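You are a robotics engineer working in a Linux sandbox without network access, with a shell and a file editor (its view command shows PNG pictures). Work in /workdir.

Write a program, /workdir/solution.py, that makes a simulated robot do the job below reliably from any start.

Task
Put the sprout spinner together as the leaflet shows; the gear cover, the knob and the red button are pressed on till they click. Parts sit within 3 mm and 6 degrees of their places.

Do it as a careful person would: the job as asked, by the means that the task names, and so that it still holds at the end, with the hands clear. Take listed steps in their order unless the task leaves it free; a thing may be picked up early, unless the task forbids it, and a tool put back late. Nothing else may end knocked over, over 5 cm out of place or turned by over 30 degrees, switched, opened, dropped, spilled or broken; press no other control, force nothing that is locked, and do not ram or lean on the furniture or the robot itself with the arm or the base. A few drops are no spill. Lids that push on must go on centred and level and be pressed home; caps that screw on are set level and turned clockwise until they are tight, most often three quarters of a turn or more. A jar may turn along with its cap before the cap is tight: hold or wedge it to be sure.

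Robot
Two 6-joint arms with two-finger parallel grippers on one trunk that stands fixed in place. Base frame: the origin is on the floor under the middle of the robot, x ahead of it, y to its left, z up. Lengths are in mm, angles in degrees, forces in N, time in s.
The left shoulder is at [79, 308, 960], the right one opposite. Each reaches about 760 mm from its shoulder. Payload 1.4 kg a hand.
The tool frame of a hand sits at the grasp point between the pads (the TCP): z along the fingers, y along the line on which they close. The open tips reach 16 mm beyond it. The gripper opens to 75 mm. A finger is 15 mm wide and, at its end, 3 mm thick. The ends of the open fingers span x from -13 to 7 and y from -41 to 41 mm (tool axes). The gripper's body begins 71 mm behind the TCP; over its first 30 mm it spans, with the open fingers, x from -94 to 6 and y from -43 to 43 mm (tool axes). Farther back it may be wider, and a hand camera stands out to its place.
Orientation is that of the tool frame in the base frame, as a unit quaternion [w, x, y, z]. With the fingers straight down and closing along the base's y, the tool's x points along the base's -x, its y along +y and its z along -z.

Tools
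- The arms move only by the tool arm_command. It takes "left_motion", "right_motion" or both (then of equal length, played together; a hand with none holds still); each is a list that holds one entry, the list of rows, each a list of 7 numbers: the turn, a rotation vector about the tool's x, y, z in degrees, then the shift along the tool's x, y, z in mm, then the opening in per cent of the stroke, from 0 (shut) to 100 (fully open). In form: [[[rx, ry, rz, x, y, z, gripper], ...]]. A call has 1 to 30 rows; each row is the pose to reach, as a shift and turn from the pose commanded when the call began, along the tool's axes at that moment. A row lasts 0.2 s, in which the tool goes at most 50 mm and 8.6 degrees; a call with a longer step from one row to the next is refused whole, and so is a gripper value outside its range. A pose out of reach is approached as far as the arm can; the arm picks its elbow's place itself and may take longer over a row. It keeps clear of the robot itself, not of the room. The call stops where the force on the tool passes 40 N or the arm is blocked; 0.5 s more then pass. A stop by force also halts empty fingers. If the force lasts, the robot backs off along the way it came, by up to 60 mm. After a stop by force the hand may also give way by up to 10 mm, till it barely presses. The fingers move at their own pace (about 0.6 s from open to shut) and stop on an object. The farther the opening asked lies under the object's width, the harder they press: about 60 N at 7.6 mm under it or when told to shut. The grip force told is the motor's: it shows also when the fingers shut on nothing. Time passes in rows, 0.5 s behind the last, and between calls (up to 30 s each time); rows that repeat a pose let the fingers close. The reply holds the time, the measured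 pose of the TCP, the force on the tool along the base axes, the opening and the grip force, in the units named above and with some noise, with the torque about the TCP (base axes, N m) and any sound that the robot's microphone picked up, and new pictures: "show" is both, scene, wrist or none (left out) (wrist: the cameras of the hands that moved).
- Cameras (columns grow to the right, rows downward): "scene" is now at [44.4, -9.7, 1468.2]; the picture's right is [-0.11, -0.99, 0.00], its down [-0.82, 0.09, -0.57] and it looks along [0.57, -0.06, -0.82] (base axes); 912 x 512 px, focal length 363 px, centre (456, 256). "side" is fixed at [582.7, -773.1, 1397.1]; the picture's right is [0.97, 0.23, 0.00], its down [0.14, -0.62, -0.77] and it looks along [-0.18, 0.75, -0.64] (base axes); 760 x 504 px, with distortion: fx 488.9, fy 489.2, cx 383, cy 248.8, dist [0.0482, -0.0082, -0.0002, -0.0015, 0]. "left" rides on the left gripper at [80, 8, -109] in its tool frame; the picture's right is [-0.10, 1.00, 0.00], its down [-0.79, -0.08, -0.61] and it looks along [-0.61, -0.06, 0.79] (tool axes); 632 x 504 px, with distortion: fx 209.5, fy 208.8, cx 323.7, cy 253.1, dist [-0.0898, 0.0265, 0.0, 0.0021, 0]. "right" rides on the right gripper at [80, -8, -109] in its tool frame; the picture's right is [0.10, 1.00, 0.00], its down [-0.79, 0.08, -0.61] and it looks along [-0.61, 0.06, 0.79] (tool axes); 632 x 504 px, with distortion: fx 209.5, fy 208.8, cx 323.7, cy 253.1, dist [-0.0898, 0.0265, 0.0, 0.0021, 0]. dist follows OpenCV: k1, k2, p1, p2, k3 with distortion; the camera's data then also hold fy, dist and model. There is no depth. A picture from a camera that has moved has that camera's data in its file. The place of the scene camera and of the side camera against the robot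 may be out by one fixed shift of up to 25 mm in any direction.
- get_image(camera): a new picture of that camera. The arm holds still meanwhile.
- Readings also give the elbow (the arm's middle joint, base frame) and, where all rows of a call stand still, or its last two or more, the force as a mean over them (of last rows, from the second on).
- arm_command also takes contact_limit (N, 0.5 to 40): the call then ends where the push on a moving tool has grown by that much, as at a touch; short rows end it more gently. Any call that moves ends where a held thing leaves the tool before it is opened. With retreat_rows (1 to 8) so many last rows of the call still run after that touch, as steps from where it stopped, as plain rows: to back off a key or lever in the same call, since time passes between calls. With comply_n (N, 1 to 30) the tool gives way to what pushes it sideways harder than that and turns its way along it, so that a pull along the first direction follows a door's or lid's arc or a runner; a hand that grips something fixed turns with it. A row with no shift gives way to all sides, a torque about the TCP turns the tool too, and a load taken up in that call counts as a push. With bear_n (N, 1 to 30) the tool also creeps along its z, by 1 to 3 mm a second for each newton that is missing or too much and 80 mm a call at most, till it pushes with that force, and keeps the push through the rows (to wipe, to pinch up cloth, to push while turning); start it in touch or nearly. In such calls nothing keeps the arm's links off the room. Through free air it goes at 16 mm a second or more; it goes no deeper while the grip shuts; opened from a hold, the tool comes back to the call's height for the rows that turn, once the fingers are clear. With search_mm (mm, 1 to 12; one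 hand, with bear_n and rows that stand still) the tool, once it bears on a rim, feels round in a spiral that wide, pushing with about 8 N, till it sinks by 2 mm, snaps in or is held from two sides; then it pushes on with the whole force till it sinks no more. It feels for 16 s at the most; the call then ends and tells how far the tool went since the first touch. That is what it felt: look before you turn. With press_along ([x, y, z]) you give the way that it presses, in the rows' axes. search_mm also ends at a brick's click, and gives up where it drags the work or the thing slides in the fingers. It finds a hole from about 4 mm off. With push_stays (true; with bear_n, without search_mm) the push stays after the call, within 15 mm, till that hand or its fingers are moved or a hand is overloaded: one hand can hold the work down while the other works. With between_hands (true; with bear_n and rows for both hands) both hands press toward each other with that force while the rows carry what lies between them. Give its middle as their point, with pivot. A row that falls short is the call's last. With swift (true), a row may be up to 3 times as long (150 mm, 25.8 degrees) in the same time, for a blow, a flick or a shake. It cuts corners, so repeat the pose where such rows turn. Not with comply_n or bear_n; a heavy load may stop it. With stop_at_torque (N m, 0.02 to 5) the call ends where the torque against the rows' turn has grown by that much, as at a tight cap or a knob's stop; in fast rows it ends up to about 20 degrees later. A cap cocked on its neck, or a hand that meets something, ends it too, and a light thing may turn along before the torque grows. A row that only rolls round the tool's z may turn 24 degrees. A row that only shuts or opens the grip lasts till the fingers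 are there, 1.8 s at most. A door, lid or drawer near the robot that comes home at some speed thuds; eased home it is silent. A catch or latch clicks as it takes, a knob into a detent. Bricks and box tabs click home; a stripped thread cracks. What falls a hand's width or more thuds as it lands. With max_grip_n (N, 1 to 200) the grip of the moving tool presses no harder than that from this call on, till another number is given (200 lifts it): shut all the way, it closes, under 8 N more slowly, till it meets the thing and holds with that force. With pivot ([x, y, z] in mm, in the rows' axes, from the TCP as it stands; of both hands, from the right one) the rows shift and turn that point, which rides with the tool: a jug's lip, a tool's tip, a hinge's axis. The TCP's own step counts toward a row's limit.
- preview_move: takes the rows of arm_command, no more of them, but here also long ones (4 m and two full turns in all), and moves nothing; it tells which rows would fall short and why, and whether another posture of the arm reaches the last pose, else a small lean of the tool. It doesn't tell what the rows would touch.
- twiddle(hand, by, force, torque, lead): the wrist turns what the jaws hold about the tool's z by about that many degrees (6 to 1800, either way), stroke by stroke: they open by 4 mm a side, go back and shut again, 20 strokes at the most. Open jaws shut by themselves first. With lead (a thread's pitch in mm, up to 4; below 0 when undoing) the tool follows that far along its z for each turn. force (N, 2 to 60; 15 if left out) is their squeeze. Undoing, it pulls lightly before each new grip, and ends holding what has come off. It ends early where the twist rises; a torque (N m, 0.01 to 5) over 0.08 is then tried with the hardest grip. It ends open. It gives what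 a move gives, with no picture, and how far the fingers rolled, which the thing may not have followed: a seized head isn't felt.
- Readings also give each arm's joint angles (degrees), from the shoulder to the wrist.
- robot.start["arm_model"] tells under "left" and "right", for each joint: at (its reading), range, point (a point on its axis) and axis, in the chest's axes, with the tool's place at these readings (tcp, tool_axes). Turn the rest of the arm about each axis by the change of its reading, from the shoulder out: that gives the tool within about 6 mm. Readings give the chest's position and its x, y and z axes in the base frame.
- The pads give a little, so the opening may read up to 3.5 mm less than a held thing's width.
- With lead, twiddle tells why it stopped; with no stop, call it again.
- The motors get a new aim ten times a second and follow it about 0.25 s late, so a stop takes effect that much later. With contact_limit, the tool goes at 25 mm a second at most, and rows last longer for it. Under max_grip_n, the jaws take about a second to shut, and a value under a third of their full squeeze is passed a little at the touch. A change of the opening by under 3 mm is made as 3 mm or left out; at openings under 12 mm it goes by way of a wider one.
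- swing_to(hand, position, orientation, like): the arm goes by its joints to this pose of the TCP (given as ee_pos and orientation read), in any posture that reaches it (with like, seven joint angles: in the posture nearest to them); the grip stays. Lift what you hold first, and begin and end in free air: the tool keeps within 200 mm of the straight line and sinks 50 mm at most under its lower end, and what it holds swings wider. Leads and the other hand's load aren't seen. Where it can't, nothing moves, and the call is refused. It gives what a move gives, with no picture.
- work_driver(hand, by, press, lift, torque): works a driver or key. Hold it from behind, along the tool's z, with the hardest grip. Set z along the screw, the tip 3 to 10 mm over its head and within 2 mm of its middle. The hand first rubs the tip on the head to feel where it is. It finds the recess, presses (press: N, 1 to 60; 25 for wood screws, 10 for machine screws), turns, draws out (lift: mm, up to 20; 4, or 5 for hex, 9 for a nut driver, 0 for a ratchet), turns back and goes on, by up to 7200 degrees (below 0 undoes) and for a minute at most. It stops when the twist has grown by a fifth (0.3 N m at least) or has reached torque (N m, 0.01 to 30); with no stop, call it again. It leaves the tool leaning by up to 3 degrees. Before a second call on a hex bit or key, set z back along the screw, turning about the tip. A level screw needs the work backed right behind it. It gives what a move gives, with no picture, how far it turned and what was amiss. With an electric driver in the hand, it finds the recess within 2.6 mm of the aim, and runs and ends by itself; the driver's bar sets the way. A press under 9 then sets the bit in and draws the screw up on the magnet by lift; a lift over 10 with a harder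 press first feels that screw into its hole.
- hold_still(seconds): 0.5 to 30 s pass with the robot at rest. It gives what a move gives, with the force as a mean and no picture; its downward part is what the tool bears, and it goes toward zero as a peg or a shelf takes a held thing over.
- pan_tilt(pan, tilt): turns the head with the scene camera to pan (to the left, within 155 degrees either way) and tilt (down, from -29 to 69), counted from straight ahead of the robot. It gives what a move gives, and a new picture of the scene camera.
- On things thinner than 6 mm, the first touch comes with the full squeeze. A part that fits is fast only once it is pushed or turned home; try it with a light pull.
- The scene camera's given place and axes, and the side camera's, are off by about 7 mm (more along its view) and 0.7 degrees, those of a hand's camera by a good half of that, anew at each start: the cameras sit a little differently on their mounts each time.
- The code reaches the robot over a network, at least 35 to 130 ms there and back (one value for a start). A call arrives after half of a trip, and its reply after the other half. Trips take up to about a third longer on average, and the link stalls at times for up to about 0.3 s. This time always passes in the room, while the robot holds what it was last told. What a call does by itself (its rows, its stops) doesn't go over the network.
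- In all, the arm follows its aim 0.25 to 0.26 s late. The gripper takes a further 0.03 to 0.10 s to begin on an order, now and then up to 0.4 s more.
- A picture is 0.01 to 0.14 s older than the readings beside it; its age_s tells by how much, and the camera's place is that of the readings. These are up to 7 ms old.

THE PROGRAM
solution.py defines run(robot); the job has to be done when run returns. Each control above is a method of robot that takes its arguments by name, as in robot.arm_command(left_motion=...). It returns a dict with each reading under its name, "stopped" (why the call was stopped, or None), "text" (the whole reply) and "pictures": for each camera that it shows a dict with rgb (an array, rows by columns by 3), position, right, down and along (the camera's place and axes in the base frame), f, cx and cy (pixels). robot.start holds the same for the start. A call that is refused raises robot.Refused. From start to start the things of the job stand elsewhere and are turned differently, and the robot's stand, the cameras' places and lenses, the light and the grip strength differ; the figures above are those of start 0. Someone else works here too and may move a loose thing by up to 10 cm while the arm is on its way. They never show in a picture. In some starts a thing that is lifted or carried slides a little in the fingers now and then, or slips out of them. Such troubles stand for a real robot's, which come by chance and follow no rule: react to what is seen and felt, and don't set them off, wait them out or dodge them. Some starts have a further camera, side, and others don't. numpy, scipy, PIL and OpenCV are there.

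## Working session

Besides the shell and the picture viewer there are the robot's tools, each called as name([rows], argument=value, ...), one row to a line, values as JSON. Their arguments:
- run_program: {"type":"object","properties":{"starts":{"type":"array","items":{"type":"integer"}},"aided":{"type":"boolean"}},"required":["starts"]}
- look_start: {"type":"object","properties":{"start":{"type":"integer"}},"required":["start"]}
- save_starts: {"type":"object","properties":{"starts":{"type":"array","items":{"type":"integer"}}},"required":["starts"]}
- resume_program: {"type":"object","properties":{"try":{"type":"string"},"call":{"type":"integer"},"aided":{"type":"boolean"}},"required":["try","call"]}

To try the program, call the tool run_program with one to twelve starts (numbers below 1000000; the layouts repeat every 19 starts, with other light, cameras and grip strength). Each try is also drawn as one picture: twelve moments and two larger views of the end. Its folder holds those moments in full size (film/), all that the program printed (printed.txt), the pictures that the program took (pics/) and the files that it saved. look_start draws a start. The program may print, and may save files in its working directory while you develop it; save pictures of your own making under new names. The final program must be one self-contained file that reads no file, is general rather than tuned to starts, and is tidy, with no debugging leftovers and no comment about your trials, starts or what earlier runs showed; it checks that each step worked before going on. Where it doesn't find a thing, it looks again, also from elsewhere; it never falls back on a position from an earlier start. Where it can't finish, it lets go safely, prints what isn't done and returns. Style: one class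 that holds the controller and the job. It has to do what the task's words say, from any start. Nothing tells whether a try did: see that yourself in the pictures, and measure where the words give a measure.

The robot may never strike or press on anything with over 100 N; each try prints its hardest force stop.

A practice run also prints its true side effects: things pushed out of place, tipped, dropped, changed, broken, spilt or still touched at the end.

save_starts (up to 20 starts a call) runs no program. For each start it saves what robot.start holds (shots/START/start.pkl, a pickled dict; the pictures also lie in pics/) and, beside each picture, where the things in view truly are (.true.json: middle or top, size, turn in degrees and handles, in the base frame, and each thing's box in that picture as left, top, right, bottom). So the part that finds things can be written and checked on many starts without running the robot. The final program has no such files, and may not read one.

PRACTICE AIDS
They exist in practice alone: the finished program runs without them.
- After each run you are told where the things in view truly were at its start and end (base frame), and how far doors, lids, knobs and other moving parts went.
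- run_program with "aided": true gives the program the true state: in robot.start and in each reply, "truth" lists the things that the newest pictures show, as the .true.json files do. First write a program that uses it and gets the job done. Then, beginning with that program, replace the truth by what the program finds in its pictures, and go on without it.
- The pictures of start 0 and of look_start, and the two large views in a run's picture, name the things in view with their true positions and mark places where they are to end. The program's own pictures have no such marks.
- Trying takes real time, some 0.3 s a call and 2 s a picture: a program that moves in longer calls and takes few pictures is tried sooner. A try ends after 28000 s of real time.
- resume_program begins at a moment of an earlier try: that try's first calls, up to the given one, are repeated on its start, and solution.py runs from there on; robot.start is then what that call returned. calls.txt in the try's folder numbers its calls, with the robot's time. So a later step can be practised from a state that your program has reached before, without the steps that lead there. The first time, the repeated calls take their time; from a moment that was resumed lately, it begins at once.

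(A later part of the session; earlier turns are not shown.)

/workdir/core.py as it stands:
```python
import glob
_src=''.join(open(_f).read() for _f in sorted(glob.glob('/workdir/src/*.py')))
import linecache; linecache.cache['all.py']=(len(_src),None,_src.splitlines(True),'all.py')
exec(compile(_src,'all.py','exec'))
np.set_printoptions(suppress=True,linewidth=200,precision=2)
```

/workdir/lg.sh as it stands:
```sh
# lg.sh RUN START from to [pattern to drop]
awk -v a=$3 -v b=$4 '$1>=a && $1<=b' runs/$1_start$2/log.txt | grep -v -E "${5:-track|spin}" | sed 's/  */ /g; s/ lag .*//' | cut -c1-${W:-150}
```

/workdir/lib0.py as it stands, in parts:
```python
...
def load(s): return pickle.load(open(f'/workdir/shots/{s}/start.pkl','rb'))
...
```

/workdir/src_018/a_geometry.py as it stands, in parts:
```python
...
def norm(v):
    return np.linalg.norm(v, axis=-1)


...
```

```bash
cd /workdir && cat > t34.py <<'E'
from dev import *
out=[]
for s in (46,28,31,22,20,23,16):
    f=open(f'runs/019_start{s}/calls.pkl','rb'); prev=None; n=-1
    while True:
        try: k,kw,o=pickle.load(f)
        except EOFError: break
        n+=1
        for side in SIDES:
            m=kw.get(side+'_motion')
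            if m and 19<=len(m[0])<=24 and norm(np.array(m[0][-1][:6]))<1e-3 and len(kw)==1:
                r=np.array(m[0]); i=norm(r[:,3:6]).argmax()
                out.append((round(norm(r[i,3:6])),round(norm(r[i,:3])),(o['stopped'] or '-')[:18].replace('stopped in row ',''),'snap' if o.get('heard') else '',s,n))
for x in sorted(out):
    if x[0]>32 or x[3]: print(*x,end=' | ')
E
python t34.py; echo; W=110 bash lg.sh 019 31 252 285 'track|spin|spot|settle'
```

```text
31 5 - snap 16 463 | 33 5 -  23 124 | 33 5 -  31 331 | 33 5 -  31 437 | 33 6 -  20 412 | 34 5 -  16 268 | 34 5 -  28 570 | 36 6 -  28 314 | 36 6 -  28 360 | 36 6 -  28 407 | 36 6 -  28 459 | 36 6 -  28 517 | 37 6 -  28 264 | 37 6 -  28 620 | 37 6 - snap 20 467 | 38 6 -  28 666 | 40 7 -  16 303 | 40 7 -  22 311 | 40 7 -  22 374 | 40 7 - snap 23 464 | 41 7 -  16 358 | 41 7 -  22 441 | 44 8 -  23 401 | 48 9 - snap 31 554 | 49 8 -  46 378 | 49 8 -  46 420 | 49 8 -  46 464 | 49 8 -  46 511 | 49 8 -  46 551 | 50 8 -  46 598 | 50 8 -  46 635 | 53 9 - snap 31 526 | 54 9 -  23 325 | 54 9 - snap 16 429 | 56 9 -  20 287 | 59 10 - snap 20 291 | 61 10 -  31 280 | 61 10 -  31 386 | 62 10 -  16 269 | 62 10 -  31 332 | 62 10 -  31 438 | 63 10 -  28 571 | 63 12 - snap 20 413 | 65 11 -  31 392 | 66 11 -  28 408 | 67 11 -  28 315 | 67 11 -  28 361 | 68 11 -  28 460 | 68 11 -  28 518 | 68 12 -  31 442 | 69 11 -  28 621 | 69 12 -  28 265 | 70 12 -  28 667 | 72 12 -  28 625 | 72 13 -  28 575 | 72 13 -  31 284 | 73 12 -  22 375 | 74 13 -  16 273 | 74 13 -  22 312 | 74 13 -  22 442 | 74 13 -  28 412 | 75 13 -  16 304 | 75 13 -  28 319 | 75 13 -  28 365 | 75 13 -  28 464 | 75 13 -  28 522 | 75 13 -  31 336 | 75 13 - snap 16 359 | 76 13 -  28 671 | 77 14 -  28 269 | 81 14 -  22 381 | 82 15 - snap 23 402 | 84 15 -  22 448 | 86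 15 -  22 316 | 90 16 -  16 308 | 90 16 -  46 379 | 90 16 -  46 465 | 91 16 -  46 421 | 91 16 -  46 512 | 91 16 -  46 552 | 92 16 -  46 599 | 92 16 -  46 636 | 94 16 -  31 393 | 98 17 - snap 31 443 | 99 17 -  23 326 | 103 18 -  28 576 | 104 18 -  31 285 | 105 18 -  28 626 | 106 19 -  28 413 | 108 19 -  16 274 | 108 19 -  28 320 | 108 19 -  28 366 | 108 19 -  28 465 | 108 19 -  31 337 | 109 19 -  28 523 | 109 19 -  28 672 | 111 19 - snap 23 330 | 112 20 -  46 425 | 112 20 -  46 469 | 112 21 -  28 270 | 113 20 -  46 556 | 114 20 -  46 603 | 115 20 -  46 640 | 117 21 - snap 22 382 | 118 21 -  46 383 | 118 21 -  46 516 | 121 21 -  22 449 | 124 22 -  22 317 | 127 22 12   31 394 | 130 24 -  16 309 | 138 25 12   31 286 | 139 25 12   28 577 | 141 25 12   28 627 | 142 25 12   28 414 | 143 25 12   28 367 | 144 25 12   28 524 | 144 26 11   16 275 | 144 26 13   28 321 | 145 27 12   31 338 | 146 26 7 (  28 466 | 147 26 12   28 673 | 150 28 12   28 271 | 159 28 14   46 470 | 161 29 -  46 426 | 161 29 -  46 557 | 161 29 11   22 450 | 163 29 -  46 604 | 163 30 11   22 318 | 164 29 13   46 641 | 168 30 -  46 384 | 169 30 -  46 517 | 173 32 11   16 310 | 212 39 11   46 427 | 214 39 10   46 558 | 215 39 11   46 605 | 220 40 11   46 385 | 220 40 11   46 518 | 
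252 glide 20.0 went 14.1 over -6.9 F [-0.1 -0.8 -0.7] 
252 load gear cover True [-2.1 0.2 -2.4 -0.2 -0.7 0. ] w 57.0 
252 INSERT gear cover
253 load gear cover True [-2.1 0.2 -2.6 -0.2 -0.6 0.1] w 57.0 (3.4 -4.8 32.4 y-0.9 t0.3)
259 load gear cover True [-2. 0.2 -2.7 -0.1 -0.6 0.1] w 57.0 (-1.3 1.3 21.5 y0.1 t0.1)
266 load gear cover True [-2. 0.2 -2.8 -0.1 -0.6 0.1] w 57.0 (1.0 -0.5 22.9 y-0.3 t0.2)
273 load gear cover True [-2. 0.2 -2.8 -0.1 -0.5 0.1] w 57.0 (0.9 1.5 23.1 y0.1 t0.3)
274 glide -10.1 went -10.0 over 0.1 F [-1.3 -0.2 0.6] (-0.3 0.2 13.1 y0.1 t0.1)
275 glide -5.0 went -3.8 over 1.3 F [-0.5 -0.1 0.8] (0.3 1.3 9.3 y0.1 t0.3)
276 glide -5.0 went -3.8 over 2.5 F [1.3 0.9 3.4] (0.4 1.4 5.5 y0.1 t0.3)
277 glide -5.0 went -0.2 over 7.3 F [1.3 0.2 5.1] (0.6 2.0 5.3 y0.2 t0.3)
278 load gear cover True [-2. 0.1 -2.9 -0.3 -0.3 -0. ] w 57.0 (1.2 1.5 5.8 y0.4 t0.4)
279 push 8 False (2.0 1.3 5.8 y0.5 t1.0)
280 push 15 False (1.9 1.3 5.6 y0.5 t0.8)
281 load gear cover True [-1.9 0.1 -3. -0.2 -0.3 -0. ] w 57.0 (1.7 1.4 5.8 y0.6 t0.8)
282 !! None ['the right tool went since the first touch: [0.7, -0.3, -4.4]']
282 feel 3 (1.9 4.0 0.1 y-0.6 t7.8) sd [0.9 0.8 0.9 0.6 0.5 0.5] [0.52, 0.29, 8.98] 18s
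283 load gear cover True [-1.9 0.3 -2.9 0.6 1.4 0.1] w 57.0 (4.5 2.9 1.7 y-1.4 t6.5)
284 push 15 False (3.5 0.9 0.6 y-2.1 t6.2)
285 push 22 False (3.1 1.1 -0.7 y-2.0 t6.0)
```

```bash
cd /workdir; ls; wc -l src/*.py
```

```text
__pycache__
a.out
b.out
ba.py
chk.py
consts.py
core.py
crop.py
dev.py
dev0.py
dev1.py
e1.py
ed.py
kin.py
lg.sh
lib0.py
m1.py
m2.py
m3.py
mfit.py
models.py
old
par.json
pics
pv.py
runs
shapes.py
shots
smoke.sh
solution.py
src
src_015
src_018
start0
t1.py
t10.py
t11.py
t12.py
t13.py
t14.py
t15.py
t16.py
t17.py
t18.py
t19.py
t2.py
t20.py
t21.py
t22.py
t23.py
t24.py
t25.py
t26.py
t27.py
t28.py
t29.py
t3.py
t30.py
t31.py
t32.py
t33.py
t34.py
t4.py
t5.py
t6.py
t7.py
t8.py
t9.py
tplan.py
tsim.py
ttumble.py
v
vis.py
viz.py
   270 src/a_geometry.py
   157 src/b_parts.py
   276 src/c_vision.py
    95 src/d_arm.py
   127 src/e_belief.py
   174 src/f_motion.py
   217 src/g_seeing.py
   204 src/h_planning.py
   427 src/i_job.py
  1947 total
```

```bash
cd /workdir; cat src/a_geometry.py src/b_parts.py
```

```text
"""Puts the sprout spinner together in the order of its leaflet."""
from itertools import product
from types import SimpleNamespace as Record

import cv2
import numpy as np
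from scipy.ndimage import grey_erosion
from scipy.optimize import minimize
from scipy.spatial import ConvexHull
from scipy.spatial.transform import Rotation
from scipy.special import expit

cv2.setNumThreads(1)

# ---------------------------------------------------------------- poses (4 x 4, mm)

UP = np.array([0.0, 0.0, 1.0])
DEG = np.pi / 180
FAR = 28.0


def rot(vector):
    return cv2.Rodrigues(np.asarray(vector, float))[0]


def rotvec(R):
    return Rotation.from_matrix(R[:3, :3]).as_rotvec()


def rz(degrees):
    return rot([0, 0, degrees * DEG])


def pose(R=np.eye(3), p=(0, 0, 0)):
    T = np.eye(4)
    T[:3, :3], T[:3, 3] = R[:3, :3], p
    return T


def shift(x=0.0, y=0.0, z=0.0):
    return pose(p=(x, y, z))


def inv(T):
    return pose(T[:3, :3].T, -T[:3, :3].T @ T[:3, 3])


def apply(T, points):
    return np.asarray(points, float) @ T[:3, :3].T + T[:3, 3]


def nudge(T, d):
    """T shifted by d[:3] and turned about its own origin by d[3:], both in the outer axes."""
    return pose(rot(d[3:]) @ T[:3, :3], T[:3, 3] + d[:3])


def gap(A, B):
    """The nudge that takes B to A."""
    return np.r_[A[:3, 3] - B[:3, 3], rotvec(A[:3, :3] @ B[:3, :3].T)]


def carry(lever):
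    """Turns the nudge of a body into that of a point at this lever."""
    return np.block([[np.eye(3), -skew(lever)], [np.zeros((3, 3)), np.eye(3)]])


def twice(T):
    return np.kron(np.eye(2), T[:3, :3])


def doubt(across, along, tilt, spin):
    """The covariance of a nudge, from its spread across and along z in mm, and off and about z in degrees."""
    return np.diag([across, across, along, tilt * DEG, tilt * DEG, spin * DEG]) ** 2


def norm(v):
    return np.linalg.norm(v, axis=-1)


def unit(v):
    v = np.asarray(v, float)
    return v / (norm(v)[..., None] + 1e-12)


def skew(v):
    return np.array([[0, -v[2], v[1]], [v[2], 0, -v[0]], [-v[1], v[0], 0]])


def square_up(M):
    u, _, v = np.linalg.svd(M)
    return u @ v


def wrap(degrees, period=360.0):
    return (degrees + period / 2) % period - period / 2


def heading(v):
    return np.arctan2(v[1], v[0]) / DEG


def angle(a, b):
    return np.arccos(np.clip(unit(a) @ unit(b), -1, 1)) / DEG


def turn_onto(a, b):
    """The shortest rotation that takes direction a to direction b."""
    return rot(unit(np.cross(a, b) + 1e-9) * angle(a, b) * DEG)


# ---------------------------------------------------------------- solids and their edges


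def lathe(profile, at=(0, 0), cut=False):
    """A counter-clockwise (radius, height) outline turned about an upright axis."""
    return Record(kind="lathe", outline=list(profile), at=np.array([*at, 0.0]), cut=cut)


def rod(r, z0, z1, at=(0, 0), bevel=0.0, cut=False):
    top = [(r, z1 - bevel), (r - bevel, z1)] if bevel else [(r, z1)]
    return lathe([(0, z0), (r, z0), *top, (0, z1)], at, cut)


def box(x0, x1, y0, y1, z0, z1, cut=False):
    return hull(list(product((x0, x1), (y0, y1), (z0, z1))), cut)


def cube(side, z0, z1, cut=False):
    return box(-side / 2, side / 2, -side / 2, side / 2, z0, z1, cut)


def slab(x, y, radius, z0, z1):
    """A box of these half sizes with round upright corners."""
    corners = list(product((radius - x, x - radius), (radius - y, y - radius)))
    return [box(-x, x, radius - y, y - radius, z0, z1), box(radius - x, x - radius, -y, y, z0, z1),
            *[rod(radius, z0, z1, at) for at in corners]]


def cog(teeth, root, tip, root_width, tip_width, z0, z1, roof, phase=0.0):
    """A gear wheel whose teeth end in a roof above and below."""
    tooth = [(r, side * share * width / 2, z) for r, width in ((root - 0.5, root_width), (tip, tip_width)) for side in (-1, 1)
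             for share, z in ((0.25, z0), (1, z0 + roof), (1, z1 - roof), (0.25, z1))]
    return [rod(root, z0, z1)] + [hull(tooth @ rz(phase + 360 * k / teeth).T) for k in range(teeth)]


def peg(*levels):
    """A square shaft from its (side, height) levels."""
    return hull([(x * side / 2, y * side / 2, z) for side, z in levels for x in (-1, 1) for y in (-1, 1)])


def hull(points, cut=False):
    convex = ConvexHull(points)
    planes = convex.equations
    edges = [np.intersect1d(convex.simplices[a], convex.simplices[b]) for a, near in enumerate(convex.neighbors)
             for b in near if a < b and planes[a, :3] @ planes[b, :3] < 0.995]
    return Record(kind="hull", edges=convex.points[np.array(edges)], planes=np.unique(planes.round(6), axis=0), cut=cut)


def sides(outline):
    return zip(outline, outline[1:] + outline[:1])


def in_outline(outline, x, y):
    inside = np.zeros(np.broadcast(x, y).shape, bool)
    for (a, b), (c, d) in sides(outline):
        if b != d:
            inside ^= ((b > y) != (d > y)) & (x < a + (y - b) * (c - a) / (d - b))
    return inside


def in_solids(solids, x, y, z):
    inside = np.zeros(np.broadcast(x, y, z).shape, bool)
    for s in solids:
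        if s.kind == "lathe":
            here = in_outline(s.outline, np.hypot(x - s.at[0], y - s.at[1]) + 1e-6, z)
        else:
            here = np.ones_like(inside)
            for a, b, c, d in s.planes:
                here &= a * x + b * y + c * z + d <= 0
        inside = inside & ~here if s.cut else inside | here
    return inside


def edge_points(solids, step):
    """Points and tangents along all edges, wider apart on large ones, and the cones that show an outline."""
    def count(length, size):
        return max(1, int(length / (step * (1 + size / 90))))

    P, T, cones = [np.zeros((0, 3))], [np.zeros((0, 3))], []
    for s in solids:
        if s.kind == "lathe":
            for (r, z), (r1, z1) in sides(s.outline):
                if r > 0:
                    n = count(2 * np.pi * r, 2 * r)
                    t = (np.arange(n) + 0.5) * 2 * np.pi / n
                    P.append(s.at + np.c_[r * np.cos(t), r * np.sin(t), np.full(n, z)])
                    T.append(np.c_[-np.sin(t), np.cos(t), 0 * t])
                if r + r1 > 0 and z1 > z and not s.cut:
                    cones.append((s.at, r, z, r1, z1, count(z1 - z, z1 - z)))
        else:
            for u, v in s.edges:
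                n = count(norm(v - u), norm(v - u))
                P.append(u + np.outer((np.arange(n) + 0.5) / n, v - u))
                T.append(np.tile(unit(v - u), (n, 1)))
    return np.vstack(P), np.vstack(T), cones


def make_grid(solids, cell, border):
    corners = edge_points(solids, 1.0)[0]
    low = corners.min(0) - border
    steps = [np.arange(a, b + cell, cell, dtype=np.float32) for a, b in zip(low, corners.max(0) + border)]
    return Record(grid=in_solids(solids, *np.ix_(*steps)), low=low, high=np.array([s[-1] for s in steps]), cell=cell)


def make_field(solids, cell):
    """The distance from a body, for each cell near it."""
    field = make_grid(solids, cell, FAR + cell / 2)
    squares, steps = np.where(field.grid, np.float32(0), np.float32(1e4)), np.arange(-int(FAR / cell), int(FAR / cell) + 1)
    for shape in ((-1, 1, 1), (1, -1, 1), (1, 1, -1)):
        squares = grey_erosion(squares, structure=-steps.reshape(shape) ** 2, mode="nearest")
    field.grid = np.minimum(cell * (np.sqrt(squares) - 0.5), 2 * FAR).astype(np.float16)
    return field


def make_shape(solids, colour, cell, marks=None, shading=0.45):
    """A body as filled cells, with the sharp edges of all or the marked solids and the faces that meet at each."""
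    P, T, cones = edge_points(marks or solids, 1.3)
    across = unit(np.cross(T, [0.31, 0.53, 0.79]))
    t = (np.arange(36) + 0.3) * np.pi / 18
    ring = across[:, None] * np.cos(t)[:, None] + np.cross(T, across)[:, None] * np.sin(t)[:, None]
    filled = in_solids(solids, *np.moveaxis(P[:, None] + 0.25 * ring, -1, 0))
    share = filled.mean(1)
    keep = (share > 0.05) & (share < 0.9) & (abs(share - 0.5) > 0.04)
    N = -unit((ring * filled[..., None]).sum(1))
    return Record(P=P[keep], T=T[keep], N=N[keep], bend=np.pi * (0.5 - share[keep]), cones=cones,
                  colour=np.array(colour, float), shading=shading, **vars(make_grid(solids, cell, 2 * cell)))


def contours(shape, eye):
    """Sharp edges and outlines of round faces as seen from eye: points, tangents, outward normals, bends."""
    P, T, N, bend = [shape.P], [shape.T], [shape.N], [shape.bend]
    for at, r0, z0, r1, z1, n in shape.cones:
        e, slope, f = eye - at, (r1 - r0) / (z1 - z0), (np.arange(n) + 0.5) / n
        cosine = (r0 + slope * (e[2] - z0)) / max(np.hypot(*e[:2]), 1e-6)
        for side in (-1, 1):
            t = np.arctan2(e[1], e[0]) + side * np.arccos(np.clip(cosine, -1, 1))
            out = np.array([np.cos(t), np.sin(t), 0])
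            P.append(at + np.outer(r0 + f * (r1 - r0), out) + np.outer(z0 + f * (z1 - z0), UP))
            T.append(np.tile(unit(out * slope + UP), (n, 1)))
            N.append(np.tile(unit(out - slope * UP) * (1 if abs(cosine) < 1 else -1), (n, 1)))
            bend.append(np.full(n, 0.3))
    return np.vstack(P), np.vstack(T), np.vstack(N), np.concatenate(bend)


def value_at(shape, X):
    i = np.clip(np.rint((X - shape.low) / shape.cell).astype(np.int32), 0, np.array(shape.grid.shape) - 1)
    return shape.grid[i[..., 0], i[..., 1], i[..., 2]]


def first_hit(shape, A, B):
    """The share of each way from A to B at which it enters the shape; inf where it doesn't."""
    D = np.where(abs(B - A) < 1e-9, 1e-9, B - A)
    a, b = (shape.low - A) / D, (shape.high - A) / D
    t0, t1 = np.maximum(np.minimum(a, b).max(1), 0), np.minimum(np.maximum(a, b).min(1), 1)
    near, hit = t1 > t0, np.full(len(A), np.inf)
    if near.any():
        n = int(np.clip(((t1 - t0) * norm(D))[near].max() / (2.5 * shape.cell), 4, 90))
        t = t0[near, None] + (t1 - t0)[near, None] * np.linspace(0, 1, n) ** 1.3
        hit[near] = np.where(value_at(shape, A[near, None] + t[..., None] * D[near, None]), t, np.inf).min(1)
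    return hit


# ---------------------------------------------------------------- the parts (origin: the middle of the foot)

WHITE, TABLE, WOOD, BLACK = (185, 185, 183), (170, 170, 165), (155, 118, 78), (30, 30, 30)
COLOURS = {"white": WHITE, "green": (85, 135, 25), "yellow": (170, 122, 15), "red": (160, 16, 14), "grey": (60, 62, 68)}
BOARD = np.array([150.0, 400.0, 16.0])
RING = lathe([(5.6, 0), (13.8, 0), (13.8, 15.6), (5.6, 15.6)], at=(-85, -130))
PAD = np.array([0.5, 0, 10])
HOLD = [("tool", float, (4, 4)), ("width", float), ("opening", float), ("cost", float), ("firm", bool)]
SMALL_PITCH, LARGE_PITCH = 360 / 10, 360 / 22


def grips(face, width, gaps, spins, across=(1, 0, 0), x=0.0, cost=0.0, spare=14.0, firm=True):
    """Tool poses that pinch a part from every side along an upright line, the tips a gap short of the face's far end."""
    y = unit(across)
    line, found = unit(UP - y * y[2]), []
    for side, pitch, short in product((-1, 1), range(0, 360, 10), gaps):
        z = rot(y * pitch * DEG) @ -line
        R, from_above = np.c_[np.cross(side * y, z), side * y, z], z @ line < 1e-6
        lowest = 6 * abs(z @ line) + 6.5 * abs(R[:, 0] @ line)
        pad = x * np.eye(3)[0] + line * (face[0] + short + lowest if from_above else face[1] - short - lowest)
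        found += [(pose(rz(spin)) @ pose(R, pad - R @ PAD), width, min(width + spare, 75.0), cost + (short - gaps[0]) / 4, firm)
                  for spin in spins]
    return found


def make_part(solids, tint, cell, holds, spot, key=None, square=None, clear=(), symmetry=None, shading=0.45):
    """spot: radius, height and length of its patch of colour; key, square: solids that tell its turn, and the turns to try."""
    shape = make_shape(solids, COLOURS[tint], cell, shading=shading)
    cloud = edge_points([*solids, *clear], 2.5)[0]
    filled = np.argwhere(shape.grid)
    centre = (shape.low + shape.high) / 2
    key, square = (mark and (make_shape(solids, COLOURS[tint], cell, mark[0]), mark[1]) for mark in (key, square))
    return Record(shape=shape, tint=tint, holds=np.array(holds, HOLD), spot=spot, symmetry=symmetry, centre=centre, cloud=cloud,
                  radius=norm(cloud - centre).max(), hull=cloud[ConvexHull(cloud).vertices], key=key, square=square,
                  inner=shape.low + cell * filled[np.random.RandomState(0).randint(len(filled), size=200)],
                  field=make_field([*solids, *clear], 1.5 if cell > 0.55 else 1.0))


def make_parts():
    half, whole = range(0, 180, 15), range(0, 360, 15)
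    lugs = [solid for s in (-1, 1) for solid in (box(s * 74.4, s * 97, -12, 12, 72.3, 75.8),
                                                 rod(2.9, 75.8, 86.8, (s * 86.3, 0), bevel=1.3))]
    ears = [solid for s in (-1, 1) for solid in (box(s * 74, s * 86.4, -7.1, 7.1, 0, 4), rod(10, 0, 4, (s * 86.4, 0)),
                                                 rod(3.4, 0, 4, (s * 86.4, 0), cut=True))]
    posts = [rod(3.75, 4, 14.2, (32, 0), bevel=0.7), rod(3.8, 4, 11.2, (-46.7, 0), bevel=0.7),
             *[box(-12, 43.7, s * 29.8, s * 32.4, 4, 8.1) for s in (-1, 1)]]
    socket = cube(8.9, 9, 19, cut=True)
    small_teeth, small_shaft = cog(10, 7.75, 11.8, 3.6, 1.1, 12.7, 20.9, 1), peg((5.6, 0), (8, 1.3), (8, 7.4))
    large_teeth, large_shaft = cog(22, 19.4, 23.85, 3.2, 0.7, 0, 8, 1.2, LARGE_PITCH / 2), peg((10, 19.6), (10, 28.5), (8, 30))
    cover_hole = rod(8, 12, 15, (10, 0), cut=True)
    return {
        "bowl": make_part(
            [rod(64, 0, 2.7), rod(14, 2.7, 6.8), rod(5, 6.8, 18, bevel=1.5), *lugs], "white", 0.8,
            grips((52, 76), 3, (2, 9), whole, across=(1, 0, -0.145), x=62.5, spare=20), (62, 3),
            key=(lugs, range(-90, 90, 4)), clear=[lathe([(61, 3), (64, 0), (75, 76), (72, 76)])], symmetry=180),
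        "basket": make_part(
            [lathe([(5.3, 0), (50.2, 0), (62.6, 54.3), (59.4, 54.3), (47.3, 4), (9.1, 4), (9.1, 13), (5.3, 13)])], "green", 0.8,
            grips((3.9, 12.9), 18, (2, 3.2), half)
            + grips((36, 55.7), 3, (2, 8), whole, across=(1, 0, -0.232), x=48.4, cost=4, spare=20, firm=False), (62, 35, 26)),
        "plate": make_part(
            [lathe([(0, 0), (58.5, 0), (58.5, 6), (63, 6), (63, 9), (11, 9), (11, 19), (0, 19)]), socket],
            "grey", 0.6, grips((9, 19), 22, (2.2, 3.5), half), (60, 8),
            square=([socket], range(-45, 45, 3)), symmetry=90),
        "lid": make_part(
            [lathe([(7, 0), (75.5, 0), (75.5, 15), (72.4, 15), (72.4, 4), (7, 4)]), *ears, *posts], "white", 0.5,
            grips((4, 15), 3, (2.2,), whole, x=74, spare=16), (73, 8),
            key=(ears + posts, range(-180, 180, 4)), symmetry=360),
        "small gear": make_part(
            [*small_teeth, rod(5.9, 7.4, 12.7), small_shaft], "yellow", 0.25,
            grips((12.7, 21), 22.8, (0.9,), range(18, 180, 36)) + grips((12.7, 21), 23.8, (0.9,), range(0, 180, 36), cost=2), (11, 16),
            key=(small_teeth, range(-18, 18, 4)), square=([small_shaft], SMALL_PITCH * np.arange(-2, 3)), symmetry=180),
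        "large gear": make_part(
            [*large_teeth, rod(6.9, 7.6, 19.6), large_shaft, rod(4, 0, 11, cut=True)], "yellow", 0.3,
            grips((7.6, 19.6), 14, (2.2, 4), half) + grips((-3, 11), 47.5, (1,), half, cost=4, firm=False), (22, 8),
            key=(large_teeth, range(-8, 8, 2)), square=([large_shaft], LARGE_PITCH * np.arange(-5, 6)), symmetry=180),
        "gear cover": make_part(
            [*slab(39.9, 28.9, 5.8, 0, 13.2), box(-39.9, 39.9, -28.8, 28.8, 13.2, 14.7), box(-36, 36, -25, 25, 0, 13, cut=True),
             cover_hole], "green", 0.4,
            grips((0, 15), 58, (7,), (90,), spare=17)
            + [hold for x in (-24, 24) for hold in grips((0, 15), 58, (4,), (0,), (0, 1, 0), x, 5, 17, firm=False)], (30, 12, 22),
            key=([cover_hole], (0, 180)), symmetry=360, shading=0.08),
        "crank": make_part(
            [rod(12, 0, 11.1), box(0, 44, -6.8, 6.8, 5.1, 11), rod(10, 5.1, 11, (44, 0)),
             rod(3.9, 0, 23, (44, 0), bevel=1.1), cube(10.9, 0, 11.1, cut=True)], "grey", 0.3,
            grips((0, 11), 24, (2.2, 4), range(45, 136, 15))
            + grips((0, 11), 13.6, (2.2, 4), (0,), across=(0, 1, 0), x=22, cost=1)
            + grips((0, 14), 66, (1,), (0,), x=21, cost=4, firm=False), (10, 9, 44), symmetry=360),
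        "knob": make_part(
            [lathe([(4, 0), (8.5, 0), (11, 12.2), (11.5, 21.4), (7.2, 26), (0, 26), (0, 12), (4, 12)])], "green", 0.3,
            grips((6, 26), 23, (4, 8), half), (11, 14), shading=0.08),
        "button": make_part(
            [lathe([(4, 0), (10, 0), (10, 12.5), (6, 14.4), (0, 15), (0, 9), (4, 9)])], "red", 0.3,
            grips((0, 15), 20, (2.5, 4.5), half), (9, 8), shading=0.08),
    }


def seat(on, at, entry, twist=0, click=False, droop=0):
    """Where a part belongs on another, how far above that it first meets it, and how far it may have to be twisted."""
    return Record(on=on, T=shift(*at), entry=entry, twist=twist, click=click, droop=droop)


SQUARES = {"plate": (19, 30), "small gear": (8, 60), "large gear": (27, 55)}
TURNED_AS = {"lid": "plate", "crank": "large gear"}
HIDDEN_BY = {"basket": "lid", "plate": "lid", "small gear": "gear cover", "large gear": "crank"}
SEATS = {
    "basket": seat("bowl", (0, 0, 7), 11),
    "plate": seat("bowl", (0, 0, 55), 6),
    "lid": seat("bowl", (0, 0, 76), 11),
    "small gear": seat("lid", (0, 0, -8.4), 7, twist=24),
    "large gear": seat("lid", (32, 0, 4), 10, twist=10),
    "gear cover": seat("lid", (22, 0, 4), 17, click=True),
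    "crank": seat("large gear", (0, 0, 19.6), 10.4, twist=14, droop=7),
    "knob": seat("crank", (44, 0, 11), 12, click=True),
    "button": seat("lid", (-46.7, 0, 4), 7.2, click=True),
}


# ---------------------------------------------------------------- the hand (tool frame)

FINGER = [(16, -6, 3), (8, -11, 4), (0, -18, 5), (-14, -30, 7.6), (-37, -50, 17), (-60, -70, 28)]
SIGHT = np.linspace((12, 0, -8, 3), (80, 0, -109, 3), 20)


def finger_shape(side):
    """A finger as it hides things, from its rows of height, front edge and thickness."""
    rows = [[(x, side * y, z + 1.5) for x in (front - 1.5, 8.5) for y in (-0.8, thick + 1.5)] for z, front, thick in FINGER]
    return Record(corners=np.vstack(rows), **vars(make_shape([hull(a + b) for a, b in zip(rows, rows[1:])], BLACK, 0.8)))


def hand_cloud(opening):
    """Points on the hand and wrist, each with the room that it needs."""
    heights, fronts, thicks = np.array(FINGER[::-1], float).T
    points = []
    for z in (16, 13.5, 11, 8, 5, 1.5, -2, -6, -10, -15, -20, -26, -32, -39, -46, -53, -60):
        front, thick, room = np.interp(z, heights, fronts), np.interp(z, heights, thicks), np.clip((4 - z) / 16, 0, 4)
        points += [(x, side * (opening / 2 + y), z, room)
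                   for x in np.linspace(front, 7, 5) for y in (0.3, thick) for side in (-1, 1)]
    points += [(x, y, z, 7) for x in np.linspace(-94, 6, 7) for y in np.linspace(-43, 43, 6) for z in (-68, -100)]
    points += [(-44 + 42 * np.cos(t), 42 * np.sin(t), z, 10) for t in np.arange(10) * np.pi / 5 for z in (-130, -165, -200)]
    points += [(x, 0, -124, 14) for x in (10, 28, 46, 64)] + [(88, y, -120, 25) for y in (-8, 8)]
    return np.array(points)


def finger_edges(opening):
    """The fingers' outline as the hand's own camera sees it against a wall, each line with the finger on its right."""
    tip, knee, root = (6.1, 2.86, 13.46), (6.3, 7.59, -13.76), (6.6, 19.2, -42)
    rear, front, far = (5, 0.3, 14), (-7.7, -0.05, 11.5), (-50.25, 2.44, -36.9)
    P, tangent = [], []
    for a, b, n in ((knee, tip, 16), (root, knee, 16), (front, far, 16), (rear, front, 3), (tip, rear, 2)):
        for side in (-1, 1):
            u, v = (np.add([a, b], (0, opening / 2, 0)) * (1, side, 1))[::-side]
            P.append(u + np.outer(np.linspace(0.12, 0.88, n), v - u))
            tangent += [unit(v - u)] * n
    return Record(P=np.vstack(P), tangent=np.array(tangent), filters=np.full((len(tangent), 3), -0.2),
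                  trust=np.full(len(tangent), 2.0))
```

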